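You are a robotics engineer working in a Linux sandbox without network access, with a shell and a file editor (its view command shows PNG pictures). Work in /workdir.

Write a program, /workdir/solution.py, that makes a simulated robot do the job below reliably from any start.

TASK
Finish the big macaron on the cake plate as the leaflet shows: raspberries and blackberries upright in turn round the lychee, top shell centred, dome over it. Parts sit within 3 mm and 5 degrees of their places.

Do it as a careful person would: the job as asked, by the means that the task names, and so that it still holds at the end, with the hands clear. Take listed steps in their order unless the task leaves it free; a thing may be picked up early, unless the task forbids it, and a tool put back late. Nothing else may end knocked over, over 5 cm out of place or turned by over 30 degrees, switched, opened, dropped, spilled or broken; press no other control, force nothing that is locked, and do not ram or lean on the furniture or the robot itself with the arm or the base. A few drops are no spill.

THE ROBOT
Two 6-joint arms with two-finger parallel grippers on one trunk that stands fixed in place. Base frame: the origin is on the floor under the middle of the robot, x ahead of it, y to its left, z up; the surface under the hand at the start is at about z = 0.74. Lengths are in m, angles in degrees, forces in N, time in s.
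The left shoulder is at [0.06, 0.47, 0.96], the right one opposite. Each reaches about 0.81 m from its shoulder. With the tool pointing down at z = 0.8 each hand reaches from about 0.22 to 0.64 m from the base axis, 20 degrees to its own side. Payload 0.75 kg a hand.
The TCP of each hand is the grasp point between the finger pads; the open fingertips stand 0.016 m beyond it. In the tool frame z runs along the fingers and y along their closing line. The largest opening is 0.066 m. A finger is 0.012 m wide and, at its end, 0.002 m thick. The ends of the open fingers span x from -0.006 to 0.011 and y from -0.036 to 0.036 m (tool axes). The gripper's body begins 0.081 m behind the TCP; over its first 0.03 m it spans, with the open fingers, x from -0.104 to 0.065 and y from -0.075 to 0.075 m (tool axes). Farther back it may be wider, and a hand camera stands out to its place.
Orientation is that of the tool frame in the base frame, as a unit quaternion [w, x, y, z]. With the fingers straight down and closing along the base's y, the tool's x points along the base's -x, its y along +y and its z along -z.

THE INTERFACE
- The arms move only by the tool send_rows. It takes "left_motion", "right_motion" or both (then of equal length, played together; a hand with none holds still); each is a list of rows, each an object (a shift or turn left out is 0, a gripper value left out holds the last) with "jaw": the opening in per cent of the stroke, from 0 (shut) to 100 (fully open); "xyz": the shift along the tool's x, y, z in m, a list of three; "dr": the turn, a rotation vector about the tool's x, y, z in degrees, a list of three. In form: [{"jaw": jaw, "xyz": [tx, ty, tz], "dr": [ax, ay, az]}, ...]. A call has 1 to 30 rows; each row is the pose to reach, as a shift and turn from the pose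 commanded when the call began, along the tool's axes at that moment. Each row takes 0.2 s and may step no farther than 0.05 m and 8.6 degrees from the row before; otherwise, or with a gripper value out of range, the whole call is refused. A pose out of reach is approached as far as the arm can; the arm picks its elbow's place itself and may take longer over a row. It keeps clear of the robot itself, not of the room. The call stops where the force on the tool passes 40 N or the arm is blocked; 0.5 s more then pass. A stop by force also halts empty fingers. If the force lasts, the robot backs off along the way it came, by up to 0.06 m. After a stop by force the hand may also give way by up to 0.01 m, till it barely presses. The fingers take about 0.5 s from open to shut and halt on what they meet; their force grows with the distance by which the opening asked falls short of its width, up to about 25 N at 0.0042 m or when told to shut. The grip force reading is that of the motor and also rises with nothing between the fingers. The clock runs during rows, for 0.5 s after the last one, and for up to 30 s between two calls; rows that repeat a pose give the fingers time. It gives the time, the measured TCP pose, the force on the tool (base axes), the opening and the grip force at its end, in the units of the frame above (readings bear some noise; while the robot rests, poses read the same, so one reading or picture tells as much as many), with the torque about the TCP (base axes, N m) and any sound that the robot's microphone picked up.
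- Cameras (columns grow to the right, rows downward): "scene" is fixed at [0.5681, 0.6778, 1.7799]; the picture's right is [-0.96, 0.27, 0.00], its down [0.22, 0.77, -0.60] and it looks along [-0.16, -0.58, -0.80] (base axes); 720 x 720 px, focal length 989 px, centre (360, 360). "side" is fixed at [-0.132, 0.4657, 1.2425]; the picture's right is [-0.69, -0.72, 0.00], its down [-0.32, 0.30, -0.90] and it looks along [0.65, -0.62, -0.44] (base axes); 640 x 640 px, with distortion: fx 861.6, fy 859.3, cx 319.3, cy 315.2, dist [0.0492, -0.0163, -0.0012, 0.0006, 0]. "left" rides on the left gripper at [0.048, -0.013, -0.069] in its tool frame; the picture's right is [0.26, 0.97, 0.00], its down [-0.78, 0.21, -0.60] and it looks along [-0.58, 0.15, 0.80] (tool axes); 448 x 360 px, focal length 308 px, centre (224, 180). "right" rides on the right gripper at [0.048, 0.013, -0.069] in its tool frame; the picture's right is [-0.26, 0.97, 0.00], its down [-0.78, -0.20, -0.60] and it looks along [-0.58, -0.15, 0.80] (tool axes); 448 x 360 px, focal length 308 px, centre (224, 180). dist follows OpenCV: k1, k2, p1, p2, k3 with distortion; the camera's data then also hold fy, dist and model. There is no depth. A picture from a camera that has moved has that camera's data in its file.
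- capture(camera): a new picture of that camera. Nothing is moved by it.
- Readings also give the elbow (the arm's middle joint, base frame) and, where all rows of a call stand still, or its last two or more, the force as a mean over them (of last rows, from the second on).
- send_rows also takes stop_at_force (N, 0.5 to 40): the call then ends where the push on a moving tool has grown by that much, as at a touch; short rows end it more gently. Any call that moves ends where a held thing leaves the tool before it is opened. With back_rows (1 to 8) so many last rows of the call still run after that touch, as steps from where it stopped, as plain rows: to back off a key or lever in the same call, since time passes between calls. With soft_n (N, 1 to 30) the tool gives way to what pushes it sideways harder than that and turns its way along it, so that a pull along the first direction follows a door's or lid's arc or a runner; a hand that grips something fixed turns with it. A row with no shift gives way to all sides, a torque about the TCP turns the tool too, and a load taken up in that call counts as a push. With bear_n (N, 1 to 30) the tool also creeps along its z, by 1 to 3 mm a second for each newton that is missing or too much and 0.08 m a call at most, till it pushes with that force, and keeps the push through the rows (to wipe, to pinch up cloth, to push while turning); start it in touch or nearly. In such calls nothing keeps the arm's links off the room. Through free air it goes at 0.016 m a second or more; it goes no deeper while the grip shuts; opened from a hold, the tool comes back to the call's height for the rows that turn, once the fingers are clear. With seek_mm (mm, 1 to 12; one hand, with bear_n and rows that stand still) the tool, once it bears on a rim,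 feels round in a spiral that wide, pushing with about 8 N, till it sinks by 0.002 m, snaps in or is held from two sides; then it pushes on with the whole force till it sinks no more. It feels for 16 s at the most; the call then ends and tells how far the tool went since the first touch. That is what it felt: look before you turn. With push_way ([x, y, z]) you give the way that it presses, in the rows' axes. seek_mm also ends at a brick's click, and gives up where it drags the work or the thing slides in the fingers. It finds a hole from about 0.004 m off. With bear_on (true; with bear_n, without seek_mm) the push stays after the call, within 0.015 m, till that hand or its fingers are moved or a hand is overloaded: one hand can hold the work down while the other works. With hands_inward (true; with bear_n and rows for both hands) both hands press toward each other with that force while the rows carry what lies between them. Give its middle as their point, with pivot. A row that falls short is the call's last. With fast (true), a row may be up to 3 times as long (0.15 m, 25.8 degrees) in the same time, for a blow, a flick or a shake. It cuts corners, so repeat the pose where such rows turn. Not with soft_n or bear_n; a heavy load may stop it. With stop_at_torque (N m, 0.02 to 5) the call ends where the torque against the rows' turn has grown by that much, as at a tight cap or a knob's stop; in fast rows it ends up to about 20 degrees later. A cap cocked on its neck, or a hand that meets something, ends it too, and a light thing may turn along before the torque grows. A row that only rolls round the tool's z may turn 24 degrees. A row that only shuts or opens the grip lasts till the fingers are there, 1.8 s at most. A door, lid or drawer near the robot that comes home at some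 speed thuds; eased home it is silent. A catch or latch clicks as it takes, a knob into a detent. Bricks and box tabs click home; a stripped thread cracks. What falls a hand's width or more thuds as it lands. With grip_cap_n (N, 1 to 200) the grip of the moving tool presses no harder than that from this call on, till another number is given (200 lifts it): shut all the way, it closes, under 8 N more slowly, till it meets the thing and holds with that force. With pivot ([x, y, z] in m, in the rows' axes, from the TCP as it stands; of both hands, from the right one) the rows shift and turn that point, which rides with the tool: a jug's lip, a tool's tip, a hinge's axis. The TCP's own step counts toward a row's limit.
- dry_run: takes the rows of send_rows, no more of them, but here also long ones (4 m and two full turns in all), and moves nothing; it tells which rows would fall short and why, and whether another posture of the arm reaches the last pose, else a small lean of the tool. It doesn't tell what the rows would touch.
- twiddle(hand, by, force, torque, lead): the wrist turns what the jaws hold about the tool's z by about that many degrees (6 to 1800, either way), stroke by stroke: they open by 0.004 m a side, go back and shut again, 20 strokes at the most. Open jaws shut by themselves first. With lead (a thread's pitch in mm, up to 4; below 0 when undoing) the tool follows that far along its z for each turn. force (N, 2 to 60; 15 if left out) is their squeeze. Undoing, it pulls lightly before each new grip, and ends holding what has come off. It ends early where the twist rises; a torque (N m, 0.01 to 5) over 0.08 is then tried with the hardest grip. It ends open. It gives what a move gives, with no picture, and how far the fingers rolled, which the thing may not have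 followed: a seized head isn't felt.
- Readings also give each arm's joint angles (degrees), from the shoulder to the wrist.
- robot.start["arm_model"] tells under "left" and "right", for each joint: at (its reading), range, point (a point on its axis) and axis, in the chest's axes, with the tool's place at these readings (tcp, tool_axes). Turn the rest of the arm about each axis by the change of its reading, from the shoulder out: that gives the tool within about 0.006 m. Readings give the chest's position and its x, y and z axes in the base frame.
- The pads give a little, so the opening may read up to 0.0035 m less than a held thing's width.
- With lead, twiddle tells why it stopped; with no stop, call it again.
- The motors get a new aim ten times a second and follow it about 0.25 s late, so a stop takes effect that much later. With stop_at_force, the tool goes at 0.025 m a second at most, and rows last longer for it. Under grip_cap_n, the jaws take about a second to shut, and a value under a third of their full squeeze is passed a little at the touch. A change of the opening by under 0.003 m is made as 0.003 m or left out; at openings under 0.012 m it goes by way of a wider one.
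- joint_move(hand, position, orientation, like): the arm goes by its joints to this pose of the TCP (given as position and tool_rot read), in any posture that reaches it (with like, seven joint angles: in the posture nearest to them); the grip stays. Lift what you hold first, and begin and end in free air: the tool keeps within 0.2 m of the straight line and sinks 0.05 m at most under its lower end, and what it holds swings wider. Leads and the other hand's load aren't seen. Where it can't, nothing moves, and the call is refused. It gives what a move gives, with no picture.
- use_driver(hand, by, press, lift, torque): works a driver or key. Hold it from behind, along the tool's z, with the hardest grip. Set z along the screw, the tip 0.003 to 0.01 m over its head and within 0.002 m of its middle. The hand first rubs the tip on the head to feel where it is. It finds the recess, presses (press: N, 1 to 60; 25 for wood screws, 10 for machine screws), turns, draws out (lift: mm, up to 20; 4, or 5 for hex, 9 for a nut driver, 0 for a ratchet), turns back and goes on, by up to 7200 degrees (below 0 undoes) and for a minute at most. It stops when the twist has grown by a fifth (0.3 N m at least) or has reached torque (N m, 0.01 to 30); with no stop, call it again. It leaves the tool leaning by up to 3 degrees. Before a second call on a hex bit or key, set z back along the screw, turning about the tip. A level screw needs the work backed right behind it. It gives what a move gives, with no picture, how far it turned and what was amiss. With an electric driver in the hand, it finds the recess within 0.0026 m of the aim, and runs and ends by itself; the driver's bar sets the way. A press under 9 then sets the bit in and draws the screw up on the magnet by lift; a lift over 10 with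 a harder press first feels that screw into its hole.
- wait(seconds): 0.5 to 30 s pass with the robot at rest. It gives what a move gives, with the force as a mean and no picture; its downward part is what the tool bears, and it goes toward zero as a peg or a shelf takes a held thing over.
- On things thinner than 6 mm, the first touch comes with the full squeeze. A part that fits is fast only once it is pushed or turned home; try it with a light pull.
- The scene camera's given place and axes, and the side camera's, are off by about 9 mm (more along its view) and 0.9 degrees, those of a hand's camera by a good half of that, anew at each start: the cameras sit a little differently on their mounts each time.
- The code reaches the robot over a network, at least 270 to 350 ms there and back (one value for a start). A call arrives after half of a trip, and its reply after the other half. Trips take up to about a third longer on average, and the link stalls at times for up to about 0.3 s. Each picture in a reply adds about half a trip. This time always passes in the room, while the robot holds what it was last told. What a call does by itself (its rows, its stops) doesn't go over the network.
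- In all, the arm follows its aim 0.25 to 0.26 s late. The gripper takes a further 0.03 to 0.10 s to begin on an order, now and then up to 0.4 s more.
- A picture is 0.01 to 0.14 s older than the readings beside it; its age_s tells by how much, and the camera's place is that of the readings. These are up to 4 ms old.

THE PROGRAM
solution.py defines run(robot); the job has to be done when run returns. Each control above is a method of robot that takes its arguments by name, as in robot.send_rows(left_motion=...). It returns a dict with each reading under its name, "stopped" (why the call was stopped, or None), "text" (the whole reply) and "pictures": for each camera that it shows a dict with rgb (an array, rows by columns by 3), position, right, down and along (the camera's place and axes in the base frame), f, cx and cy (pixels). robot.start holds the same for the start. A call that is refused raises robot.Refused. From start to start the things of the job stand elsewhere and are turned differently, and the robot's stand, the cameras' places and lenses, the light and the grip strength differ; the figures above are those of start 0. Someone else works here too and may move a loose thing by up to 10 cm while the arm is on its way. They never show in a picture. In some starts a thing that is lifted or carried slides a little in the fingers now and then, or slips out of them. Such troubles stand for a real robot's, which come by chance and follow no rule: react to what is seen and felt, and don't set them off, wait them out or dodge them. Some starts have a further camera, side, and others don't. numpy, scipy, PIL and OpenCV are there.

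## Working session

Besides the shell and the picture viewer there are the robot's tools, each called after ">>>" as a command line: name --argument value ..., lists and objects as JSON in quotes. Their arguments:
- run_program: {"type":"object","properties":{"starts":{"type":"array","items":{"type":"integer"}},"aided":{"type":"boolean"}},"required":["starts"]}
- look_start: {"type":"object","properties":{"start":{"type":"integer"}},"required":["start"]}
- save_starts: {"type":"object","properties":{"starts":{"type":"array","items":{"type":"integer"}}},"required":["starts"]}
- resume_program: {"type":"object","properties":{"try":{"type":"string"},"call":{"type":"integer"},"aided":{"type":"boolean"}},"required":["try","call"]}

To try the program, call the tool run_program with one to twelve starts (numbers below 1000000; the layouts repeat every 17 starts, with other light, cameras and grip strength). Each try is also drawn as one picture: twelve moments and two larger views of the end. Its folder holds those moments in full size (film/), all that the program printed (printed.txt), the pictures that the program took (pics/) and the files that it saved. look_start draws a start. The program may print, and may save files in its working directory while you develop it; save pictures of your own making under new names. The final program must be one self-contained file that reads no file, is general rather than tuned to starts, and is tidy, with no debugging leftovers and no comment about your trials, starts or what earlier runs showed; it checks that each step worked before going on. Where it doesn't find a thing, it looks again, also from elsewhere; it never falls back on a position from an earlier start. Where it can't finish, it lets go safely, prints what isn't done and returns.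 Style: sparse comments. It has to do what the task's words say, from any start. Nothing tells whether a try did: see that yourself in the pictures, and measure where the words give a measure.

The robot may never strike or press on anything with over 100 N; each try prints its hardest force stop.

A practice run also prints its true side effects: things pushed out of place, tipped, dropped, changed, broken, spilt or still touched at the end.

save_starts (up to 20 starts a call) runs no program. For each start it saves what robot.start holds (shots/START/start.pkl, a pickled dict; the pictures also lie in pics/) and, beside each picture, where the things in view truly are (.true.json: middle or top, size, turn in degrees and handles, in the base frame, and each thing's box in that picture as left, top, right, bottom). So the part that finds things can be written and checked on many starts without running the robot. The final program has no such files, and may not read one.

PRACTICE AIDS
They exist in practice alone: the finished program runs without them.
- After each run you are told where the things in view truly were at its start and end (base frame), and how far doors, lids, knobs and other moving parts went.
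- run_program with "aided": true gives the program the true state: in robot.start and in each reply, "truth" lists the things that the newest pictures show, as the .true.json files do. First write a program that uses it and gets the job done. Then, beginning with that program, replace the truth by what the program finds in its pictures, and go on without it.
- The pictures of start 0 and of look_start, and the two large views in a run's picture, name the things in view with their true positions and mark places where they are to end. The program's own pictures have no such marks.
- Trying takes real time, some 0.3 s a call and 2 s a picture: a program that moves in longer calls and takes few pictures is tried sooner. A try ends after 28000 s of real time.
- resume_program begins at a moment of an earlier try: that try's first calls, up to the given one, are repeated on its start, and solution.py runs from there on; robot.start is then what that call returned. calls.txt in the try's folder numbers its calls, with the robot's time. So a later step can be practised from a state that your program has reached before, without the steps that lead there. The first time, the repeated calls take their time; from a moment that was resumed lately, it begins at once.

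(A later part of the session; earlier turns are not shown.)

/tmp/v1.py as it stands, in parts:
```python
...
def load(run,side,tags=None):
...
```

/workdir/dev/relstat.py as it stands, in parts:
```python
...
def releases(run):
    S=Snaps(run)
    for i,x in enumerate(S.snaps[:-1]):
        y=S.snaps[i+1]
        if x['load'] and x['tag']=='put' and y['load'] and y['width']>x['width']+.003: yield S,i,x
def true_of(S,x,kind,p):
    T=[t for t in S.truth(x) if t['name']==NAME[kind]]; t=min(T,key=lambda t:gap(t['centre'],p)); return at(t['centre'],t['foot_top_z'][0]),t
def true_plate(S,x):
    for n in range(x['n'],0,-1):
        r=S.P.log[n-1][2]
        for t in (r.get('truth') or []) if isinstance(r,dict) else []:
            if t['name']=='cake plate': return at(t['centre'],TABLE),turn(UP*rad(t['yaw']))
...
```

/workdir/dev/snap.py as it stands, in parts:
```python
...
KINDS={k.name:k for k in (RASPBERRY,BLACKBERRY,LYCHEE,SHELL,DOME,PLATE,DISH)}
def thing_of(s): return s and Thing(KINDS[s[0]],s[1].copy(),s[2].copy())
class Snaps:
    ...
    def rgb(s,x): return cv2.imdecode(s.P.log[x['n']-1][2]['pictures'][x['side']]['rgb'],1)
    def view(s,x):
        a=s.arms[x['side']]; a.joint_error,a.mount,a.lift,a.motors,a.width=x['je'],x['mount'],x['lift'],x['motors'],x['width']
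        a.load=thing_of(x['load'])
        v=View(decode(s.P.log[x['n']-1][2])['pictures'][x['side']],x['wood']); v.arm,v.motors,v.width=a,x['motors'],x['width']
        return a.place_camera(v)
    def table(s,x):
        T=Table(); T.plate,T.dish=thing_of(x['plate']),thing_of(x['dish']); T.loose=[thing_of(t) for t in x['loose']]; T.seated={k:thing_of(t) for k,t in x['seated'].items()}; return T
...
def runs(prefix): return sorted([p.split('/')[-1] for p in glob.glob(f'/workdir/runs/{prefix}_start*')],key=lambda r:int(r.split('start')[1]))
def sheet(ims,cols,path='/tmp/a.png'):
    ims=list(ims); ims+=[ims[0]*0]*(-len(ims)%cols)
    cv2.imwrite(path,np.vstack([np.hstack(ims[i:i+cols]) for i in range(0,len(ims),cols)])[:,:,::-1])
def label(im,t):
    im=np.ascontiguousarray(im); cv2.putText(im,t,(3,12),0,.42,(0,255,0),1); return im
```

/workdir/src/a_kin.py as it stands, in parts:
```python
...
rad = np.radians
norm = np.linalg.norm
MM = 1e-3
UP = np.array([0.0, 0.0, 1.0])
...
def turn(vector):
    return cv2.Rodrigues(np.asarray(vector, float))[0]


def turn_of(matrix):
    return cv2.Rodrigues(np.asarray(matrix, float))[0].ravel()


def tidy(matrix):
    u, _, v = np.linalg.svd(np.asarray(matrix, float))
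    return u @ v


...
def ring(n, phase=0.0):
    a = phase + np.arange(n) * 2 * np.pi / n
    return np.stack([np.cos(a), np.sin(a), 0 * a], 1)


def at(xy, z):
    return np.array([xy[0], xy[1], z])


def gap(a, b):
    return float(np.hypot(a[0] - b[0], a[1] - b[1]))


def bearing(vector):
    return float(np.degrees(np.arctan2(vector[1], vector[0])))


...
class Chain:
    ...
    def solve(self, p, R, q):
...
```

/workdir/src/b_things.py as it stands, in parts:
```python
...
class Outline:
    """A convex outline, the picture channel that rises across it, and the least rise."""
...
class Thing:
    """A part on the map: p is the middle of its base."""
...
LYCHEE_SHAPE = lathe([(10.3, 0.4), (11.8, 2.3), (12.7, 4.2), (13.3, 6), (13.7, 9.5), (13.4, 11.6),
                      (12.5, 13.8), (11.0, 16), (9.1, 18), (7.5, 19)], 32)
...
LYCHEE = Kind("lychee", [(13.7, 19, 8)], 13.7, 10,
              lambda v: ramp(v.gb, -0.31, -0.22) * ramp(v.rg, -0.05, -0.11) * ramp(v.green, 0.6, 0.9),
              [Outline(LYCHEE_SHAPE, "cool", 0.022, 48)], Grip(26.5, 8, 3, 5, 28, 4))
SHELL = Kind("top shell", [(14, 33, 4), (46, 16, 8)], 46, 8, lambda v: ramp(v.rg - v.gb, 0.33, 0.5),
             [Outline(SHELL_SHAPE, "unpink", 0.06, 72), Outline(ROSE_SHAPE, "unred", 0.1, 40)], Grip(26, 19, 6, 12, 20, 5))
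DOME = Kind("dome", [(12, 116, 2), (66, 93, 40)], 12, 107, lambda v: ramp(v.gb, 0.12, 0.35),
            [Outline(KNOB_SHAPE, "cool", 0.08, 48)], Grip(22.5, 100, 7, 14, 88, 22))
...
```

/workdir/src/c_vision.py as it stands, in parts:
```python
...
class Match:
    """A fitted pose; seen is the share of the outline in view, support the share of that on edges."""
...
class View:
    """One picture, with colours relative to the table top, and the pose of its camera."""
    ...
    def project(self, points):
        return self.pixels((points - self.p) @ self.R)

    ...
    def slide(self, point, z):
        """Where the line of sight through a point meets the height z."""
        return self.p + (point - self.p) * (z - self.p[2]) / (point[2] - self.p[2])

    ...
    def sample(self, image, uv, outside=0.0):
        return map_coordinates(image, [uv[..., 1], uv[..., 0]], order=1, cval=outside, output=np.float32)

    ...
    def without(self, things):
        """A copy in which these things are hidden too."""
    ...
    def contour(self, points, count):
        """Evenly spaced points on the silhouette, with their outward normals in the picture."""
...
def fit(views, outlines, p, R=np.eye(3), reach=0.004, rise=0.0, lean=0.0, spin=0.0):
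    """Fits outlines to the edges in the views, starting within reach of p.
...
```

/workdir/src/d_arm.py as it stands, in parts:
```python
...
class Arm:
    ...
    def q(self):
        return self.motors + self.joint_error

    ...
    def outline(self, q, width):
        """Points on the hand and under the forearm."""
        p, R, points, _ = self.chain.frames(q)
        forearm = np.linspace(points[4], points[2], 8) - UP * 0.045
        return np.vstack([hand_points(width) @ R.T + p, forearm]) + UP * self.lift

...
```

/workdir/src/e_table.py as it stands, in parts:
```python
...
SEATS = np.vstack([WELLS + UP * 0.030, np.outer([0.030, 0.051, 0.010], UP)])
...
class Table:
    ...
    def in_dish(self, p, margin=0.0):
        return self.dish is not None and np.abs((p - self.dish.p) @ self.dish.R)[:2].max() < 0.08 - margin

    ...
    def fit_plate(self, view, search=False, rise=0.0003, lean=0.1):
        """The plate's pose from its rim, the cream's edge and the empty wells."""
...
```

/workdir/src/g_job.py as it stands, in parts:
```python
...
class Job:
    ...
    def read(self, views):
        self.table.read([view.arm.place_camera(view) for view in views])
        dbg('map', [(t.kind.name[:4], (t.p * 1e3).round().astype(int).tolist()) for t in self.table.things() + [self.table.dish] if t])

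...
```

View /tmp/a.png

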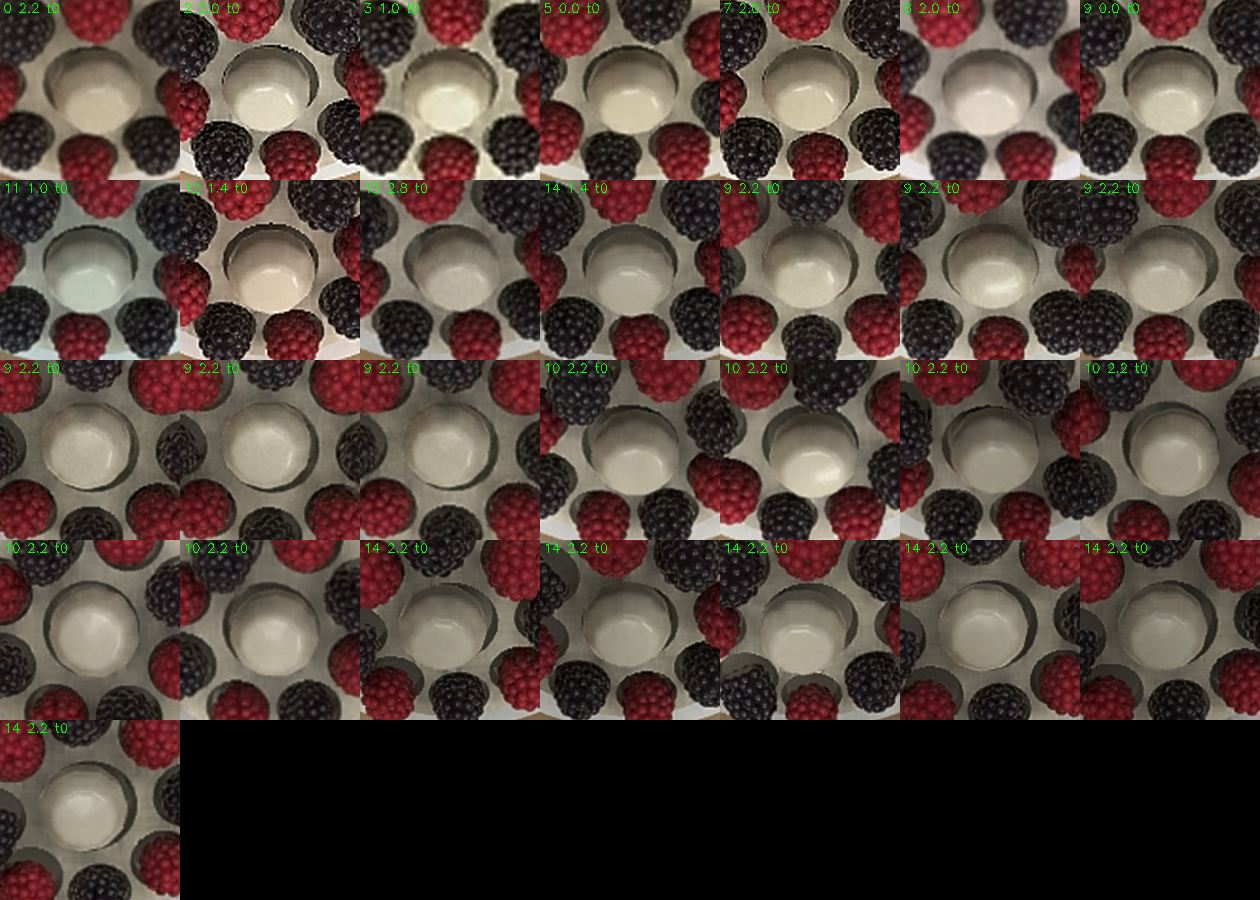

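```bash
cd /workdir && cat > /tmp/l2.py <<'EOF'
exec(open('/workdir/dev/snap.py').read())
def V(dd): v=View.__new__(View); v.__dict__=dd; return v
data=pickle.load(open('/tmp/ly.pkl','rb'))
for ch,rise in (('dark',.03),('dark',.06),('dark',.1)):
  E=[]
  for run,n,dd,seated,c,off,tilt,dz in data:
    v=V(dd); v.channels['dark']=-v.channels['light']
    v=v.without([Thing(KINDS[k],p) for i,k,p in seated if i!=8 and norm(p-v.p)<norm(c-v.p)-.006])
    O=[Outline(LYCHEE_SHAPE,ch,rise,48)]
    ms=[fit([v],O,c+s,reach=.001,rise=.0003) for s in np.vstack([np.zeros(3),ring(6)*.0018])]
    m=max(ms,key=Match.merit); e=(m.p-c)*1e3; E.append(e-off*1e3)
    if rise==.06: print(run,n,'est',e.round(1),'true',(off*1e3).round(1),'seen %.2f sup %.2f'%(m.seen,m.support),'dz %.1f'%(dz*1e3),'steep %.0f'%np.degrees(np.arccos((v.p-c)[2]/norm(v.p-c))))
  E=np.array(E); print(ch,rise,E.mean(0),E.std(0))
EOF
python3 /tmp/l2.py
```

```text
dark 0.03 [0.4046 0.0921 0.1256] [1.3858 1.0832 0.1604]
012_start0 353 est [ 2.6  4.  -0. ] true [-1.  2.  0.] seen 1.00 sup 0.56 dz 0.5 steep 37
012_start2 351 est [-0.6 -1.2  0. ] true [ 0. -2.  0.] seen 1.00 sup 0.58 dz -0.3 steep 38
012_start3 270 est [ 3.5  1.9 -0. ] true [ 0. -1.  0.] seen 0.94 sup 0.51 dz 0.4 steep 37
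012_start5 363 est [-0.6 -0.   0.2] true [0. 0. 0.] seen 0.94 sup 0.60 dz 0.2 steep 38
012_start7 319 est [-0.6 -1.1 -0. ] true [ 0. -2.  0.] seen 1.00 sup 0.52 dz 0.1 steep 37
012_start8 295 est [ 4.5  0.8 -0. ] true [ 0. -2.  0.] seen 1.00 sup 0.50 dz 1.7 steep 37
012_start9 230 est [-0.3 -0.1  0.3] true [0. 0. 0.] seen 0.94 sup 0.76 dz 0.1 steep 36
012_start11 315 est [-0.2 -0.7  0.2] true [1. 0. 0.] seen 1.00 sup 0.67 dz -0.2 steep 38
012_start12 234 est [-0.8 -0.1  0.2] true [1. 1. 0.] seen 1.00 sup 0.69 dz -0.9 steep 36
012_start13 316 est [1.6 4.3 0. ] true [-2.  2.  0.] seen 1.00 sup 0.50 dz -0.7 steep 38
012_start14 222 est [ 0.  -0.2  0.2] true [ 1. -1.  0.] seen 1.00 sup 0.71 dz -0.1 steep 37
013_start9 223 est [-1.  -1.7  0. ] true [-1. -2.  0.] seen 0.92 sup 0.50 dz 0.2 steep 34
013_start9 225 est [-0.7 -1.9  0.2] true [-1. -2.  0.] seen 1.00 sup 0.62 dz 0.2 steep 34
013_start9 227 est [-0.7 -1.8 -0. ] true [-1. -2.  0.] seen 1.00 sup 0.52 dz 0.4 steep 35
013_start9 229 est [-0.3 -1.6 -0.1] true [-1. -2.  0.] seen 1.00 sup 0.69 dz 0.3 steep 20
013_start9 231 est [-0.3 -1.7 -0.1] true [-1. -2.  0.] seen 1.00 sup 0.77 dz -0.2 steep 18
013_start9 233 est [-0.9 -1.6 -0.1] true [-1. -2.  0.] seen 1.00 sup 0.60 dz -0.4 steep 21
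013_start10 314 est [-0.9  1.2  0.3] true [-1.  2.  0.] seen 1.00 sup 0.65 dz 0.1 steep 35
013_start10 316 est [-0.7  0.8  0.3] true [-1.  2.  0.] seen 1.00 sup 0.69 dz -0.0 steep 34
013_start10 318 est [-0.3  1.2  0.3] true [-1.  2.  0.] seen 0.88 sup 0.69 dz 0.3 steep 35
013_start10 320 est [-0.5  1.2  0.5] true [-1.  2.  0.] seen 1.00 sup 0.85 dz -0.1 steep 21
013_start10 322 est [-0.3  1.3  0.4] true [-1.  2.  0.] seen 1.00 sup 0.77 dz 0.3 steep 12
013_start10 324 est [-0.2  1.3  0.3] true [-1.  2.  0.] seen 1.00 sup 0.83 dz 0.5 steep 21
013_start14 228 est [ 0.2 -3.2 -0.1] true [-2. -1.  0.] seen 1.00 sup 0.60 dz -0.8 steep 35
013_start14 230 est [-2.7 -1.2  0.1] true [-2. -1.  0.] seen 0.92 sup 0.70 dz -0.8 steep 35
013_start14 232 est [-2.1 -0.6  0.2] true [-2. -1.  0.] seen 0.92 sup 0.59 dz -0.7 steep 35
013_start14 234 est [-2.3 -1.1  0.2] true [-2. -1.  0.] seen 1.00 sup 0.73 dz -1.0 steep 22
013_start14 236 est [-2.6 -1.   0.3] true [-2. -1.  0.] seen 1.00 sup 0.79 dz -0.6 steep 27
013_start14 238 est [-2.  -0.8 -0. ] true [-2. -1.  0.] seen 1.00 sup 0.65 dz -0.4 steep 21
dark 0.06 [0.5114 0.1894 0.1271] [1.5024 1.1497 0.161 ]
dark 0.1 [0.4109 0.0564 0.1258] [1.3919 1.0765 0.1567]
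```

```bash
cd /workdir && cat > /tmp/l3.py <<'EOF'
exec(open('/workdir/dev/snap.py').read())
def V(dd): v=View.__new__(View); v.__dict__=dd; return v
data=pickle.load(open('/tmp/ly.pkl','rb'))
def scan(self, outline, p, R, shifts,w):
    points, normals = self.contour(outline.points @ R.T + p, outline.count)
    uv = self.project(points + shifts[:, None])
    ch=self.channels[outline.channel]
    rise = self.sample(ch, uv + normals*w) - self.sample(ch, uv - normals*w)
    shown = self.sample(self.hidden, uv, 1) < 0.5
    return (np.tanh(rise / outline.rise) * shown).mean(1)
g=np.arange(-4,4.01,.25); G=np.array([[a,b,0] for a in g for b in g if a*a+b*b<=3.5**2])*MM
for ch,rise,w in (('dark',.05,1),('dark',.1,1),('dark',.2,1),('dark',.4,1),('dark',.2,.6),('dark',.2,1.5)):
  E=[];St=[]
  for run,n,dd,seated,c,off,tilt,dz in data:
    v=V(dd); v.channels['dark']=-v.channels['light']
    v=v.without([Thing(KINDS[k],p) for i,k,p in seated if i!=8 and norm(p-v.p)<norm(c-v.p)-.006])
    O=Outline(LYCHEE_SHAPE,ch,rise,64)
    s=scan(v,O,c,np.eye(3),G,w); e=G[s.argmax()]*1e3; E.append(e-off*1e3); st=np.degrees(np.arccos((v.p-c)[2]/norm(v.p-c))); St.append(st)
    if rise==.2 and w==1: print(run,n,'est',e.round(1),'true',(off*1e3).round(1),'score %.2f'%s.max(),'dz %.1f'%(dz*1e3),'steep %.0f'%st)
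  E=np.array(E); St=np.array(St); print(ch,rise,w,E.mean(0),E.std(0),E[St<30].std(0))
EOF
python3 /tmp/l3.py
```

```text
dark 0.05 1 [ 1.2586  0.5862 -0.    ] [1.5334 1.7411 0.    ] [0.3685 0.7768 0.    ]
dark 0.1 1 [ 1.2414  0.6466 -0.    ] [1.6248 1.6616 0.    ] [0.5827 0.7546 0.    ]
012_start0 353 est [1.2 3.3 0. ] true [-1.  2.  0.] score 0.59 dz 0.5 steep 37
012_start2 351 est [2.8 0.2 0. ] true [ 0. -2.  0.] score 0.55 dz -0.3 steep 38
012_start3 270 est [3.3 1.2 0. ] true [ 0. -1.  0.] score 0.71 dz 0.4 steep 37
012_start5 363 est [-0.2  0.   0. ] true [0. 0. 0.] score 0.71 dz 0.2 steep 38
012_start7 319 est [3.3 0.8 0. ] true [ 0. -2.  0.] score 0.45 dz 0.1 steep 37
012_start8 295 est [3.3 1.  0. ] true [ 0. -2.  0.] score 0.54 dz 1.7 steep 37
012_start9 230 est [0. 0. 0.] true [0. 0. 0.] score 0.69 dz 0.1 steep 36
012_start11 315 est [ 0.  -0.8  0. ] true [1. 0. 0.] score 0.66 dz -0.2 steep 38
012_start12 234 est [-0.5  0.   0. ] true [1. 1. 0.] score 0.79 dz -0.9 steep 36
012_start13 316 est [0.8 3.3 0. ] true [-2.  2.  0.] score 0.51 dz -0.7 steep 38
012_start14 222 est [ 0.2 -0.5  0. ] true [ 1. -1.  0.] score 0.67 dz -0.1 steep 37
013_start9 223 est [2.5 0.  0. ] true [-1. -2.  0.] score 0.44 dz 0.2 steep 34
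013_start9 225 est [-0.8  1.2  0. ] true [-1. -2.  0.] score 0.43 dz 0.2 steep 34
013_start9 227 est [-0.5 -1.8  0. ] true [-1. -2.  0.] score 0.43 dz 0.4 steep 35
013_start9 229 est [-0.2 -1.5  0. ] true [-1. -2.  0.] score 0.64 dz 0.3 steep 20
013_start9 231 est [-0.5 -1.2  0. ] true [-1. -2.  0.] score 0.66 dz -0.2 steep 18
013_start9 233 est [-1.  -1.2  0. ] true [-1. -2.  0.] score 0.59 dz -0.4 steep 21
013_start10 314 est [-0.5  1.5  0. ] true [-1.  2.  0.] score 0.55 dz 0.1 steep 35
013_start10 316 est [-0.5  1.2  0. ] true [-1.  2.  0.] score 0.58 dz -0.0 steep 34
013_start10 318 est [3.  0.8 0. ] true [-1.  2.  0.] score 0.60 dz 0.3 steep 35
013_start10 320 est [-0.5  1.2  0. ] true [-1.  2.  0.] score 0.71 dz -0.1 steep 21
013_start10 322 est [-0.2  1.2  0. ] true [-1.  2.  0.] score 0.76 dz 0.3 steep 12
013_start10 324 est [-0.2  1.2  0. ] true [-1.  2.  0.] score 0.78 dz 0.5 steep 21
013_start14 228 est [ 0. -3.  0.] true [-2. -1.  0.] score 0.58 dz -0.8 steep 35
013_start14 230 est [ 1.  -1.8  0. ] true [-2. -1.  0.] score 0.52 dz -0.8 steep 35
013_start14 232 est [-1.5 -1.   0. ] true [-2. -1.  0.] score 0.49 dz -0.7 steep 35
013_start14 234 est [-2.5 -1.2  0. ] true [-2. -1.  0.] score 0.61 dz -1.0 steep 22
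013_start14 236 est [-2.8 -1.2  0. ] true [-2. -1.  0.] score 0.52 dz -0.6 steep 27
013_start14 238 est [-1.5 -0.5  0. ] true [-2. -1.  0.] score 0.72 dz -0.4 steep 21
dark 0.2 1 [ 1.0776  0.3966 -0.    ] [1.5272 1.3399 0.    ] [0.5329 0.6174 0.    ]
dark 0.4 1 [ 1.2328  0.3276 -0.    ] [1.6014 1.3165 0.    ] [0.3333 0.6211 0.    ]
dark 0.2 0.6 [ 1.1552  0.3362 -0.    ] [1.7176 1.3523 0.    ] [0.453 0.55  0.   ]
dark 0.2 1.5 [ 1.3276  0.4483 -0.    ] [1.5799 1.3038 0.    ] [0.2887 0.6609 0.    ]
```

```bash
cd /workdir && cat > src/c_x_berry.py <<'EOF'
# A berry's drupelets about its centre, ring by ring: count, phase, radius and height in mm.
DRUPELETS = np.vstack([ring(count, phase * np.pi / count) * radius + UP * (height - 10)
                       for count, phase, radius, height in ((5, 1, 2.6, 18.8), (9, 0, 5.1, 16.2), (11, 1, 6.6, 13.3),
                                                            (12, 0, 7.1, 9.6), (12, 1, 6.9, 6.0), (10, 0, 5.6, 2.5))])
DRUPELET = 2.35
SPOTS = np.linspace(-16, 16, 97, dtype=np.float32)
CORE = np.s_[12:-12:2, 12:-12:2]


def detail(image, mask, blur):
    """The fine pattern of an image within a mask."""
    mask = np.atleast_3d(np.float32(mask))
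    fine, coarse = (np.atleast_3d(cv2.GaussianBlur(np.atleast_3d(np.float32(image)) * mask, (0, 0), s))
                    / np.atleast_3d(cv2.GaussianBlur(mask, (0, 0), s) + 1e-4) for s in (blur, 3.5))
    return np.squeeze((fine - coarse) * mask)


def draw_berry(R, shift, distance):
    """Shadings of a berry seen along z on the grid of SPOTS, and the inside of its silhouette."""
    centres = DRUPELETS @ R.T
    centres = np.float32(centres[centres[:, 2] < 3.5] + shift)
    x, y = ((SPOTS[:, None] * (1 + centres[:, 2] / distance) - centres[:, k]) / DRUPELET for k in (0, 1))
    z = np.sqrt(np.maximum((1 - x * x) - (y * y)[:, None], 0))
    nearest = ((z > 0) * (99 - centres[:, 2] + DRUPELET * z)).argmax(-1)
    rows, columns = np.indices(nearest.shape)
    z = z[rows, columns, nearest]
    x, y = x[columns, nearest] * (z > 0), y[rows, nearest] * (z > 0)
    inside = cv2.erode(cv2.dilate(np.uint8(z > 0), np.ones((3, 3))), np.ones((7, 7))) > 0
    peak = np.square(z * z)
    return np.dstack([peak * peak, np.square(1 - z) * (1 - z), z, x, y, x * peak, y * peak]), inside


@functools.cache
def berry_gallery(count=700):
    """A berry drawn from all sides: its turns, its patterns and their masks."""
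    turns = [turn([np.arccos(1 - (2 * k + 1) / count), 0, 0]) @ turn(UP * 2.39996 * k) for k in range(count)]
    drawn = (draw_berry(R, np.zeros(3), 115) for R in turns)
    patterns, masks = zip(*[(detail(shadings[..., 0] + 2.5 * shadings[..., 1], inside, 1.1)[CORE].ravel(),
                             inside[CORE].ravel()) for shadings, inside in drawn])
    return np.array(turns), np.array(patterns), np.float32(masks)


class BerryPatch:
    """The picture round a berry, from which its pose is read by the pattern of its drupelets."""

    def __init__(self, view, centre):
        self.centre, self.distance = centre, norm(centre - view.p) / MM
        along = (centre - view.p) / norm(centre - view.p)
        right = np.cross(view.R[:, 1], along)
        self.axes = tidy(np.array([right, np.cross(along, right), along]).T)
        uv = view.project(centre + (SPOTS[:, None] * self.axes[:, 0] + SPOTS[:, None, None] * self.axes[:, 1]) * MM)
        light = np.log(view.sample(view.green, uv, 1) + 0.03)
        self.shown = (view.sample(view.hidden, uv, 1) < 0.01) & (light < np.median(light[33:64, 33:64]) + 0.9)
        pattern = detail(light, self.shown, 0.6)
        self.pattern = pattern / (np.sqrt(cv2.GaussianBlur(pattern ** 2, (0, 0), 5)) + 0.02)

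    def guesses(self, reach, R, most):
        """Turns and shifts in the patch's axes at which the gallery fits, the best first."""
        turns, patterns, masks = berry_gallery()
        n = min(6, int(reach / MM * 1.5))
        steps = [(i, j) for i in range(-n, n + 1) for j in range(-n, n + 1) if i * i + j * j <= n * n + 1]
        guesses = []
        for roll in range(0, 360, 8):
            spin = turn(UP * rad(roll))
            allowed = np.flatnonzero(np.einsum("nij,ij->n", turns, (self.axes @ spin).T @ R) > 0.99 + 2 * np.cos(rad(most)))
            if not len(allowed):
                continue
            turned = cv2.warpAffine(self.pattern, cv2.getRotationMatrix2D((48, 48), roll, 1), self.pattern.shape)
            cuts = np.array([np.roll(turned, (-2 * j, -2 * i), (0, 1))[CORE].ravel() for i, j in steps])
            scores = cuts @ patterns[allowed].T
            scores /= np.sqrt((cuts ** 2 @ masks[allowed].T + 1) * (patterns[allowed] ** 2).sum(1))
            for k in np.argsort(-scores.max(0))[:3]:
                shift = spin @ [*steps[scores[:, k].argmax()], 0] / 1.5
                guesses.append((scores[:, k].max(), spin @ turns[allowed[k]], shift))
        return [guess[1:] for guess in sorted(guesses, key=lambda guess: -guess[0])]

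    def refine(self, turned, shift, rounds):
        """Improves a guess; the support is the share of the pattern that the drawing explains."""
        for left in range(rounds, -1, -1):
            shadings, inside = draw_berry(turned, shift, self.distance)
            mask = inside & self.shown
            if mask.sum() < 500:
                return Match(self.centre, np.eye(3))
            shadings, seen = detail(shadings, mask, 1.1)[mask], detail(self.pattern, mask, 0.3)[mask]
            weights = np.linalg.lstsq(shadings, seen, rcond=None)[0]
            miss = seen - shadings @ weights
            if left:
                nudges = np.diag([0.25, 0.25, 3, 0.035, 0.035, 0.035])
                drawn = np.dstack([draw_berry(turn(x[3:]) @ turned, shift + x[:3], self.distance)[0] @ weights
                                   for x in np.vstack([nudges, -nudges])])
                J = detail(drawn[..., :6] - drawn[..., 6:], mask, 1.1)[mask] / 2
                step = nudges @ np.linalg.solve(J.T @ J + np.diag([1, 1, 30, 1, 1, 1]), J.T @ miss)
                turned, shift = turn(step[3:]) @ turned, shift + step[:3]
        R = self.axes @ turned
        return Match(self.centre + (self.axes @ shift - R[:, 2] * 10) * MM, R, mask.sum() / inside.sum(),
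                     1 - miss.var() / (seen.var() + 1e-9))

    def pose(self, reach, R=np.eye(3), most=180):
        """The berry within reach of the patch's middle and turned from R by at most so many degrees."""
        chosen = []
        for turned, shift in self.guesses(reach, R, most):
            if len(chosen) < 16 and all(norm(turn_of(turned @ other.T)) > 0.2 for other, _ in chosen):
                chosen.append((turned, shift))
        chosen.sort(key=lambda guess: -self.refine(*guess, 0).support)
        return max((self.refine(*guess, 2) for guess in chosen[:3]),
                   key=lambda match: match.support * match.seen ** 0.5 + 0.02 * match.R[2, 2])


EOF
cat > /tmp/c.py <<'EOF'
__name__='x'
exec(open('/workdir/dev/relstat.py').read())
rows=[]
for run in runs('012'):
  for S,i,x in releases(run):
    kind=KINDS[x['load'][0]]
    if kind.radius>.02: continue
    p,R=x['tool']; pl=x['plate']; est=p+R@x['load'][1]
    if gap(est,pl[1])>.05: continue
    j=max(k for k in range(i) if S.snaps[k]['tag']=='pick'); c,nr,w=S.snaps[j],S.snaps[j-1],S.snaps[j-2]
    tr,t=true_of(S,x,kind.name,est); tp,tR=true_plate(S,x)
    k=min(range(9),key=lambda k:norm(est-pl[1]-pl[2]@SEATS[k])); e_tr=min((tr-tp-tR@SEATS[k] for k in range(9)),key=norm)
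    pc,Rc=c['tool']; th=min((thing_of(t) for t in c['loose']),key=lambda t:gap(t.p,pc+Rc@x['load'][1]))
    floor=.744 if th.p[2]>.742 else .74
    out={'old':pc+Rc@x['load'][1]}
    def slid(v,m): return at(v.slide(m.p+m.R[:,2]*.01,floor+.01),floor)
    vn=S.view(nr); mn=fit([vn],kind.outlines,th.p,reach=.003,rise=.004); vc=S.view(c); mc=fit([vc],kind.outlines,th.p,reach=.004,rise=.004)
    def centred(q): l=Rc.T@(q+UP*.008-pc); return q-Rc[:,1]*l[1]
    out['sil floor']=slid(vc,mc); out['sil free']=mc.p; out['near centred']=centred(slid(vn,mn)); out['sil floor centred']=centred(slid(vc,mc))
    m2=fit([vc],kind.outlines,at(th.p,floor),reach=.004,rise=.0002); out['sil fixed']=m2.p
    m2=fit([vc],kind.outlines,th.p,reach=.004,rise=.0002); out['sil prev z']=m2.p
    sup=(0,0,0)
    if kind is not LYCHEE:
        bn=BerryPatch(vn,mn.p+UP*.01).pose(.002); bc=BerryPatch(vc,th.p+UP*.01).pose(.003,bn.R,20)
        out['drup floor']=slid(vc,bc); out['drup free']=bc.p+bc.R[:,2]*.01-UP*.01; sup=(bn.support,bc.support,np.degrees(np.arccos(bc.R[2,2])))
    Y=turn(UP*rad(bearing(-R[:,0])))
    rows.append((run,x['n'],kind.name,sup,mc.support,{n:Y.T@(e_tr-(p+R@Rc.T@(q-pc)-pl[1]-pl[2]@SEATS[k]))*1e3 for n,q in out.items()}))
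pickle.dump(rows,open('/tmp/c.pkl','wb'))
for grp in ('berry','lychee'):
  R_=[r for r in rows if grp in r[2]]
  for n in R_[0][-1]:
    E=np.array([r[-1][n] for r in R_]); print(grp,n.ljust(20),E.mean(0).round(2),E.std(0).round(2),'max',np.abs(E).max(0).round(1))
S_=np.array([r[3] for r in rows if 'berry' in r[2]]); print(np.percentile(S_,[0,5,25,50,95,100],axis=0).round(2))
print(np.percentile([r[4] for r in rows],[0,5,25,50]))
EOF
time python3 /tmp/c.py
```

```text
berry old                  [-0.41  0.07  0.22] [0.75 0.52 0.66] max [3.  1.2 1.9]
berry sil floor            [-0.47  0.1   0.23] [1.16 0.52 0.77] max [4.2 1.3 2.8]
berry sil free             [-0.41  0.04  0.25] [0.68 0.54 0.93] max [2.  1.2 2.3]
berry near centred         [0.03 0.01 0.23] [1.31 0.59 0.77] max [4.5 1.5 2.8]
berry sil floor centred    [-0.47  0.01  0.23] [1.16 0.59 0.77] max [4.2 1.5 2.8]
berry sil fixed            [-0.49  0.1   0.23] [1.18 0.52 0.73] max [5.4 1.3 2.7]
berry sil prev z           [ 0.01  0.06 -0.25] [0.76 0.52 0.73] max [2.7 1.3 3.1]
berry drup floor           [-0.49  0.16  0.23] [1.28 0.59 0.77] max [4.2 1.7 2.8]
berry drup free            [ 0.49  0.08 -0.83] [0.87 0.59 0.86] max [2.4 1.5 2.7]
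lychee old                  [-0.56  0.19  0.12] [0.78 0.6  0.67] max [2.2 1.2 1.1]
lychee sil floor            [-0.72  0.22  0.23] [1.4  0.56 0.55] max [3.5 1.3 1.3]
lychee sil free             [-0.5   0.18  0.11] [0.69 0.64 1.08] max [1.6 1.2 2.3]
lychee near centred         [0.08 0.2  0.22] [1.53 0.51 0.55] max [4.1 1.5 1.3]
lychee sil floor centred    [-0.72  0.2   0.23] [1.4  0.51 0.55] max [3.5 1.5 1.3]
lychee sil fixed            [-0.69  0.21  0.24] [1.2  0.52 0.57] max [3.4 1.3 1.3]
lychee sil prev z           [-0.38  0.18 -0.11] [0.82 0.59 0.63] max [1.9 1.3 1.3]
[[ 0.34  0.12  0.27]
 [ 0.38  0.28  0.47]
 [ 0.45  0.35  1.68]
 [ 0.52  0.41  2.56]
 [ 0.64  0.61  6.42]
 [ 0.67  0.67 10.16]]
[0.6667 0.7097 0.7778 0.8333]
real	0m53.270s
user	1m42.758s
sys	0m1.804s
```

```bash
cd /workdir && cat > /tmp/c2.py <<'EOF'
__name__='x'
exec(open('/workdir/dev/relstat.py').read())
rows=[]
for run in runs('012'):
  for S,i,x in releases(run):
    kind=KINDS[x['load'][0]]
    if kind is SHELL: continue
    p,R=x['tool']; pl=x['plate']; est=p+R@x['load'][1]
    if gap(est,pl[1])>.05: continue
    j=max(k for k in range(i) if S.snaps[k]['tag']=='pick'); c,nr,w=S.snaps[j],S.snaps[j-1],S.snaps[j-2]
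    tr,t=true_of(S,x,kind.name,est); tp,tR=true_plate(S,x)
    ks=[10] if kind is DOME else range(9)
    k=min(ks,key=lambda k:norm(est-pl[1]-pl[2]@SEATS[k])); e_tr=min((tr-tp-tR@SEATS[k] for k in ks),key=norm)
    pc,Rc=c['tool']; th=min((thing_of(t) for t in c['loose']),key=lambda t:gap(t.p,pc+Rc@x['load'][1]))
    floor=.744 if kind is not DOME and S.table(c).in_dish(th.p) else .74
    out={'old':pc+Rc@x['load'][1]}
    vs=[S.view(s) for s in (w,nr,c)]; ms=[fit([v],kind.outlines,th.p,reach=.004,rise=.004) for v in vs]
    def settle(v,p,z,sz):
        ray = p + UP * kind.middle - v.p
        size, floor = (0.008 + 0.05 * MM / kind.blob) ** -2, (ray[2] / sz) ** 2
        return p + ray * floor / (size + floor) * (z - p[2]) / ray[2]
    for szs in ((1,1,1),(1.5,1,.7),(2,1,.7),(2,1.5,1),(3,1,.7),(1,1,.5)):
        z=floor
        for v,m,sz in zip(vs,ms,szs): q=settle(v,m.p,z,sz*MM); z=q[2]
        out[str(szs)]=q
    Y=turn(UP*rad(bearing(-R[:,0])))
    rows.append((run,x['n'],kind.name,{n:Y.T@(e_tr-(p+R@Rc.T@(q-pc)-pl[1]-pl[2]@SEATS[k]))*1e3 for n,q in out.items()}))
for grp in ('berry','lychee','dome'):
  R_=[r for r in rows if grp in r[2]]
  for n in R_[0][-1]:
    E=np.array([r[-1][n] for r in R_]); print(grp,n.ljust(20),E.mean(0).round(2),E.std(0).round(2),'max',np.abs(E).max(0).round(1))
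EOF
time python3 /tmp/c2.py
```

```text
berry old                  [-0.41  0.07  0.22] [0.75 0.52 0.66] max [3.  1.2 1.9]
berry (1, 1, 1)            [-0.1   0.04 -0.12] [0.65 0.53 0.79] max [2.2 1.2 2.3]
berry (1.5, 1, 0.7)        [ 0.06  0.04 -0.31] [0.66 0.53 0.8 ] max [2.1 1.3 2.6]
berry (2, 1, 0.7)          [ 0.1   0.03 -0.36] [0.66 0.53 0.82] max [2.  1.3 2.6]
berry (2, 1.5, 1)          [-0.01  0.03 -0.23] [0.64 0.53 0.85] max [1.9 1.2 2.5]
berry (3, 1, 0.7)          [ 0.14  0.03 -0.4 ] [0.66 0.53 0.84] max [1.9 1.3 2.6]
berry (1, 1, 0.5)          [ 0.09  0.04 -0.34] [0.69 0.53 0.77] max [2.3 1.3 2.8]
lychee old                  [-0.56  0.19  0.12] [0.78 0.6  0.67] max [2.2 1.2 1.1]
lychee (1, 1, 1)            [-0.32  0.17 -0.11] [0.7  0.64 0.9 ] max [1.5 1.2 2. ]
lychee (1.5, 1, 0.7)        [-0.19  0.16 -0.25] [0.72 0.65 0.87] max [1.4 1.2 2.1]
lychee (2, 1, 0.7)          [-0.16  0.16 -0.29] [0.73 0.66 0.89] max [1.4 1.2 2.2]
lychee (2, 1.5, 1)          [-0.28  0.17 -0.15] [0.71 0.65 0.94] max [1.5 1.2 2.2]
lychee (3, 1, 0.7)          [-0.12  0.16 -0.33] [0.74 0.66 0.91] max [1.4 1.2 2.3]
lychee (1, 1, 0.5)          [-0.2   0.17 -0.26] [0.74 0.64 0.79] max [1.4 1.2 1.8]
dome old                  [ 0.29  0.01 -1.03] [0.69 0.6  0.34] max [1.6 0.7 1.5]
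dome (1, 1, 1)            [ 0.72 -0.05 -2.12] [0.59 0.61 0.87] max [1.8 0.8 3.4]
dome (1.5, 1, 0.7)        [ 0.75 -0.06 -2.16] [0.59 0.61 0.86] max [1.8 0.8 3.4]
dome (2, 1, 0.7)          [ 0.81 -0.07 -2.25] [0.58 0.61 0.89] max [1.8 0.9 3.5]
dome (2, 1.5, 1)          [ 0.83 -0.08 -2.3 ] [0.6  0.62 0.94] max [1.9 0.9 3.6]
dome (3, 1, 0.7)          [ 0.87 -0.08 -2.35] [0.58 0.62 0.93] max [1.9 0.9 3.6]
dome (1, 1, 0.5)          [ 0.62 -0.03 -1.95] [0.6  0.6  0.79] max [1.7 0.8 3.2]
real	0m3.051s
user	0m3.058s
sys	0m0.184s
```

```bash
cd /workdir && grep -h "locate dome" runs/0*/dbg.txt | cut -c1-120 | head -60; grep -h "locate lychee" runs/012*/dbg.txt | awk '{for(i=1;i<=NF;i++) if($i=="dz") print $(i+1)}' | tr '\n' ' '
```

```text
[337 674s]  locate dome [0.681  0.2608 0.2777] dz 0.7999 1 1 0.9829
[339 677s]  locate dome [-0.1996  0.272  -0.0733] dz 0.4305 1 0.9792 0.9971
[348 691s]  locate dome [-0.0792 -0.0068 -0.1541] dz 0.1019 0.75 0.9722 0.9965
[364 722s]  locate dome [0.5591 0.3394 0.0088] dz 0.02517 0.3542 1 0
[407 789s]  locate dome [1.3561 1.0479 0.0141] dz 0.03756 1 1 0.9754
[409 791s]  locate dome [ 0.4563  0.0469 -0.1026] dz -0.1746 1 0.9583 0.9999
[412 796s]  locate dome [-0.333   0.3389  0.1002] dz 0.02268 0.7083 0.9706 1
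[434 835s]  locate dome [ 0.931   0.4512 -0.2655] dz -0.7204 0.1875 1 0
[304 612s]  locate dome [-0.7865 -0.7604  1.3538] dz 3.29 1 1 0.9418
[306 615s]  locate dome [ 0.0902 -0.0052  0.3445] dz 3.24 1 0.9792 0.9913
[310 621s]  locate dome [ 0.3721 -0.495  -0.0907] dz 2.921 0.7292 1 0.9994
[320 641s]  locate dome [0. 0. 0.] dz 0 0.02083 0 0
[337 660s]  locate dome [0.6367 0.1718 0.321 ] dz 0.9588 1 1 0.9886
[339 663s]  locate dome [ 0.0628  0.0816 -0.0102] dz 0.6904 1 0.9792 0.9929
[344 671s]  locate dome [-0.0262 -0.1186  0.0289] dz 0.7398 0.7292 0.9714 0.9945
[248 493s]  locate dome [0.0379 0.147  0.7015] dz 1.679 1 0.9583 0.9616
[250 496s]  locate dome [-0.2662 -0.0422  0.0857] dz 1.431 1 0.9583 0.9769
[253 500s]  locate dome [ 0.5862  0.2544 -0.0246] dz 1.346 0.6875 0.9091 0.9956
[266 524s]  locate dome [-0.2451 -0.6619  0.2725] dz 0.6915 0.5208 1 0.9912
[293 624s]  locate dome [-0.3554 -0.8593  1.3348] dz 3.65 1 1 0.9366
[295 627s]  locate dome [ 0.4141  0.0978 -0.0295] dz 2.632 1 0.9792 0.9872
[298 631s]  locate dome [-0.798   0.5995  0.3116] dz 3.159 0.6875 0.9697 0.9893
[311 654s]  locate dome [0.3939 0.8023 0.2897] dz 0.8047 0.25 1 0
[387 755s]  locate dome [-1.0771 -0.4617  0.5   ] dz 1.487 1 1 0.9702
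[389 758s]  locate dome [-0.2829 -0.2726  0.1176] dz 1.369 1 0.9792 0.9982
[393 764s]  locate dome [ 0.2736 -0.1464  0.0839] dz 1.556 0.75 0.9444 0.999
[406 785s]  locate dome [0. 0. 0.] dz 0 0 0 0
[340 668s]  locate dome [-0.1784  0.1922  1.3705] dz 3.382 1 1 0.98
[342 671s]  locate dome [-0.0624  0.0571  0.0191] dz 2.628 1 0.9792 0.9986
[345 676s]  locate dome [-0.0189  0.0082  0.0953] dz 2.715 0.7083 0.9706 1
[357 696s]  locate dome [0.5038 0.5405 0.1646] dz 0.4327 0.1875 0.8889 0
[253 504s]  locate dome [0.6411 0.0777 0.2489] dz 0.6109 1 0.9792 1
[255 507s]  locate dome [-0.1951  0.0749 -0.2644] dz -0.02796 1 0.9583 0.9616
[259 514s]  locate dome [0.5987 0.1915 0.0842] dz 0.1205 0.7292 1 0.9836
[274 540s]  locate dome [-0.0395  0.8572  0.0968] dz 0.2407 0.375 1 0
-1.716 -0.7789 -1.418 -1.66 1.249 0.1786 -0.9236 9.967 -0.3802 -0.2731 -0.4558 -0.373 1.566 1.096 0.1538 8.204 0.3388 -0.4907 -0.7131 8.161 2.536 1.863 1.469 9.937 0.5421 0.1306 -0.7899 13.33 0.7657 0.1599 0.534 0.6603 0.5572 0.5081 -0.5659 0.9542 0.4985 -0.4443 10.31 -0.1766 -0.2612 -0.3397 13.3 -0.8819 -0.7223 -1.502 -0.4435 1.47 0.4481 -0.7304 13.2 1.001 0.1479 0.6742 13.62 4.752 3.254 3.574 9.955 0.01438 -0.4149 -0.5937 10.02 
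```

```bash
cd /workdir && cat > dev/moved.py <<'EOF'
exec(open('/workdir/dev/snap.py').read())
# things that jump while no hand is near them
for pre in sys.argv[1:]:
  for run in runs(pre):
    try: d=pickle.load(open(f'/workdir/runs/{run}/log.pkl','rb'))
    except Exception: continue
    last={}; tips=[]
    for n,(name,kw,r) in enumerate([('start',{},d['start'])]+d['log']):
        if not isinstance(r,dict): continue
        tips.append([r.get(s+'_position',[9,9,9]) for s in('left','right')])
        for t in r.get('truth') or []:
            if 'berry' in t['name']: continue
            k=t['name']
            if k in last:
                n0,t0,i0=last[k]; 
                near=min(norm(np.array(p)-t0['centre']) for ps in tips[i0:] for p in ps)
                if gap(t0['centre'],t['centre'])>.004 and near>{'cake dome':.075}.get(k,.03) or k in('cake plate','fruit dish','shell saucer') and (gap(t0['centre'],t['centre'])>.002):
                    print(run,n0,n,k,t0['centre'],'->',t['centre'],'yaw',t0['yaw'],t['yaw'],'d %.0f'%(1e3*gap(t0['centre'],t['centre'])))
            last[k]=(n,t,len(tips)-1)
EOF
python3 dev/moved.py 006 007 008 009 010 011 012 013; grep -h TROUBLE runs/01[23]*/printed.txt | cut -c1-250
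```

```text
009_start10 361 362 cake plate [0.412, -0.122, 0.757] -> [0.414, -0.119, 0.757] yaw 10.0 9.0 d 4
012_start6 29 30 cake plate [0.554, -0.093, 0.757] -> [0.515, -0.034, 0.757] yaw 128.0 128.0 d 71
[362 741s] TROUBLE the plate isn't where it was
[92 206s] TROUBLE the raspberry isn't where it was|[349 682s] TROUBLE the plate isn't where it was
[245 492s] TROUBLE the plate isn't where it was
[205 413s] TROUBLE the blackberry isn't where it was|[325 650s] TROUBLE the plate isn't where it was
[306 625s] TROUBLE the right arm stopped: stopped in row 3 (right hand): the held thing left the tool; the commanded pose is now the measured one|[361 733s] TROUBLE the plate isn't where it was
[171 349s] TROUBLE the blackberry isn't where it was
[60 153s] TROUBLE the plate isn't where it was
[129 273s] TROUBLE the raspberry isn't where it was
[306 593s] TROUBLE the plate isn't where it was
[91 196s] TROUBLE the left hand doesn't get to its place
```

```bash
cd /workdir && for r in runs/012_start*; do grep -A14 "plan.*dome" $r/dbg.txt | grep -E " plate|hand" | cut -c1-150;  done; cat > /tmp/d.py <<'EOF'
__name__='x'
exec(open('/workdir/dev/relstat.py').read())
ims=[]
for run in runs('012'):
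    S=Snaps(run)
    for x in S.snaps:
        if 9 in x['seated'] and x['tag'] in('aim','look_at'):
            v=S.view(x); T=S.table(x); sh=T.seated[9]
            m=fit([v],SHELL.outlines,sh.p,reach=.005,rise=.0003,lean=.3); m2=fit([v],SHELL.outlines,sh.p,reach=.005,rise=.002,lean=2); pm=T.fit_plate(v)
            tr,t=true_of(S,x,'top shell',sh.p); tp,tR=true_plate(S,x)
            print(run,x['n'],x['tag'],x['load'] and 'held',10 in x['seated'],'shell-plate',((m.p-pm.p)*1e3).round(1),((m2.p-pm.p)*1e3).round(1),'lean %.1f'%np.degrees(np.arccos(m2.R[2,2])),'true',((tr-tp)*1e3).round(),'sh %.2f %.2f pl %.2f %.2f'%(m.seen,m.support,pm.seen,pm.support))
            if len(ims)<12: ims.append(label(S.rgb(x),f"{run} {x['n']}"))
sheet(ims,4)
EOF
python3 /tmp/d.py
```

```text
[347 678s]  in hand [-0.2095 -0.0267  0.2214] 0.7292 0.9714 0.023
[347 678s]  plate [-0.1853 -1.3095  0.2681] -0.00243 0.3 0.8333
[349 682s]  in hand [ 0.2847  0.1365 -0.426 ] 0.7292 0.9429 0.023
[349 682s]  plate [ 0.0129  0.6577 -0.0002] 0.005034 0.2375 0.4737
[349 682s] TROUBLE the plate isn't where it was
[256 508s]  in hand [-0.1179 -0.0078  0.1924] 0.6875 0.8788 0.0229
[256 508s]  plate [-1.5332  1.0363 -0.0373] 0.005444 0.1812 0.9655
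[258 512s]  in hand [-0.0411  0.0056  0.0826] 0.6875 0.9394 0.0229
[258 512s]  plate [-0.1764 -0.2356 -0.1322] -0.003329 0.1125 0.7778
[301 640s]  in hand [-0.182   0.0403  0.2266] 0.6875 1 0.0229
[301 640s]  plate [-0.1525  0.0138  0.2863] -0.00686 0.3125 0.92
[303 643s]  in hand [ 0.1217  0.0305 -0.1186] 0.6875 1 0.0229
[303 643s]  plate [ 0.0477 -0.0974 -0.099 ] 0.001733 0.2 0.6562
[396 771s]  in hand [-0.1769 -0.0224  2.4916] 0.7292 0.9714 0.0228
[396 771s]  plate [-0.4762  0.5868  0.0313] 0.01247 0.3125 0.88
[398 775s]  in hand [ 0.2216  0.0874 -0.3016] 0.7292 0.9714 0.0228
[398 775s]  plate [-0.1024 -0.2699 -0.2774] 0.0167 0.2687 0.6047
[348 683s]  in hand [-0.1918 -0.0166  0.2912] 0.7292 0.9714 0.0232
[348 683s]  plate [-0.3934 -0.3723  0.1349] 0.01904 0.3125 0.84
[350 687s]  in hand [ 0.1119  0.0514 -0.128 ] 0.7292 0.9714 0.0232
[350 687s]  plate [ 0.0659  0.5863 -0.1486] 0.009702 0.2062 0.8182
[262 522s]  in hand [ 0.0396  0.0034 -0.1775] 0.7292 0.9714 0.023
[262 522s]  plate [0.1262 0.4275 0.052 ] -0.01429 0.275 0.9545
[264 525s]  in hand [-0.0284 -0.0335  0.0429] 0.7292 0.9143 0.023
[264 525s]  plate [-0.102  -0.6072 -0.1138] -0.00187 0.1875 0.6667
012_start3 291 look_at None False shell-plate [-1.2 -0.1 51.5] [-1.2 -0.1 51.4] lean 1.1 true [-1.  0. 51.] sh 1.00 0.85 pl 0.62 0.49
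012_start3 301 aim held False shell-plate [-1.  -0.  51.1] [-0.3  0.8 50.9] lean 5.5 true [-1.  0. 51.] sh 0.77 0.47 pl 0.31 0.92
012_start3 303 aim held False shell-plate [-0.7  0.4 51.6] [-0.7  0.4 51.6] lean 0.6 true [-1.  0. 51.] sh 0.71 0.36 pl 0.20 0.66
012_start3 313 look_at None True shell-plate [-1.1 -0.2 51.5] [-1.  -0.1 51.4] lean 1.1 true [-1.  0. 51.] sh 1.00 0.60 pl 0.61 0.59
012_start5 385 look_at None False shell-plate [-1.1  0.5 51.1] [-1.   0.5 51.1] lean 1.1 true [-1.  0. 51.] sh 1.00 0.87 pl 0.47 0.99
012_start5 396 aim held False shell-plate [-1.2  0.4 50.5] [-0.5  1.1 49.7] lean 4.7 true [-1.  0. 51.] sh 0.76 0.47 pl 0.31 0.88
012_start5 398 aim held False shell-plate [-0.9  0.5 50.9] [-0.9  0.6 50.9] lean 0.9 true [-1.  0. 51.] sh 0.74 0.37 pl 0.27 0.60
012_start5 408 look_at None True shell-plate [-1.1  0.5 50.9] [-1.1  0.5 50.9] lean 1.0 true [-1.  0. 51.] sh 1.00 0.53 pl 0.53 0.95
012_start7 338 look_at None False shell-plate [-0.9  0.2 51.8] [-0.6  0.3 51.5] lean 0.7 true [ 0.  0. 51.] sh 1.00 0.85 pl 0.52 1.00
012_start7 348 aim held False shell-plate [-0.6  0.4 51.5] [-0.4  1.  51.3] lean 4.3 true [ 0.  0. 51.] sh 0.77 0.48 pl 0.31 0.84
012_start7 350 aim held False shell-plate [-0.7  0.4 51.8] [-0.7  0.4 51.8] lean 0.7 true [ 0.  0. 51.] sh 0.71 0.40 pl 0.21 0.82
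012_start7 359 look_at None True shell-plate [-0.5  0.3 51.7] [-0.1  0.5 51.4] lean 0.7 true [ 0.  0. 51.] sh 1.00 0.64 pl 0.61 0.96
012_start9 251 look_at None False shell-plate [-0.6 -0.3 51.3] [-0.6 -0.3 51.3] lean 0.9 true [-1.  0. 51.] sh 0.97 0.88 pl 0.53 0.96
012_start9 262 aim held False shell-plate [-0.8 -0.5 51.1] [ 0.8  0.9 50.2] lean 6.4 true [-1.  0. 51.] sh 0.73 0.51 pl 0.28 0.95
012_start9 264 aim held False shell-plate [-0.3  0.3 51.2] [-0.2  0.3 51. ] lean 0.6 true [-1.  0. 51.] sh 0.75 0.37 pl 0.19 0.67
012_start9 276 look_at None True shell-plate [-0.8 -0.2 51.1] [-0.4  0.2 50.4] lean 1.0 true [-1.  0. 51.] sh 1.00 0.54 pl 0.57 0.98
012_start11 335 look_at None False shell-plate [-0.9 -0.2 50.7] [-0.9 -0.2 50.7] lean 0.7 true [-1.  0. 51.] sh 0.92 0.88 pl 0.53 0.99
012_start11 347 aim held False shell-plate [-1.5 -0.4 50.6] [-0.7  0.2 50.2] lean 5.7 true [-1.  0. 51.] sh 0.73 0.43 pl 0.30 0.83
012_start11 349 aim held False shell-plate [-0.9 -0.3 51.1] [-0.7 -0.3 51.1] lean 1.4 true [-1.  0. 51.] sh 0.69 0.39 pl 0.24 0.47
012_start14 245 look_at None False shell-plate [-0.8 -1.1 51.1] [-0.7 -1.2 50.9] lean 0.6 true [-1. -1. 51.] sh 1.00 0.85 pl 0.51 1.00
012_start14 256 aim held False shell-plate [-1.1 -1.1 51.1] [-1.  -1.  50.9] lean 0.1 true [-1. -1. 51.] sh 0.42 0.57 pl 0.18 0.97
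012_start14 258 aim held False shell-plate [-0.7 -0.7 51.3] [-0.9 -0.8 51.3] lean 0.6 true [-1. -1. 51.] sh 0.71 0.41 pl 0.11 0.78
012_start14 269 look_at None True shell-plate [-1. -1. 51.] [-0.5 -1.4 50.2] lean 1.2 true [-1. -1. 51.] sh 1.00 0.54 pl 0.56 0.97
```

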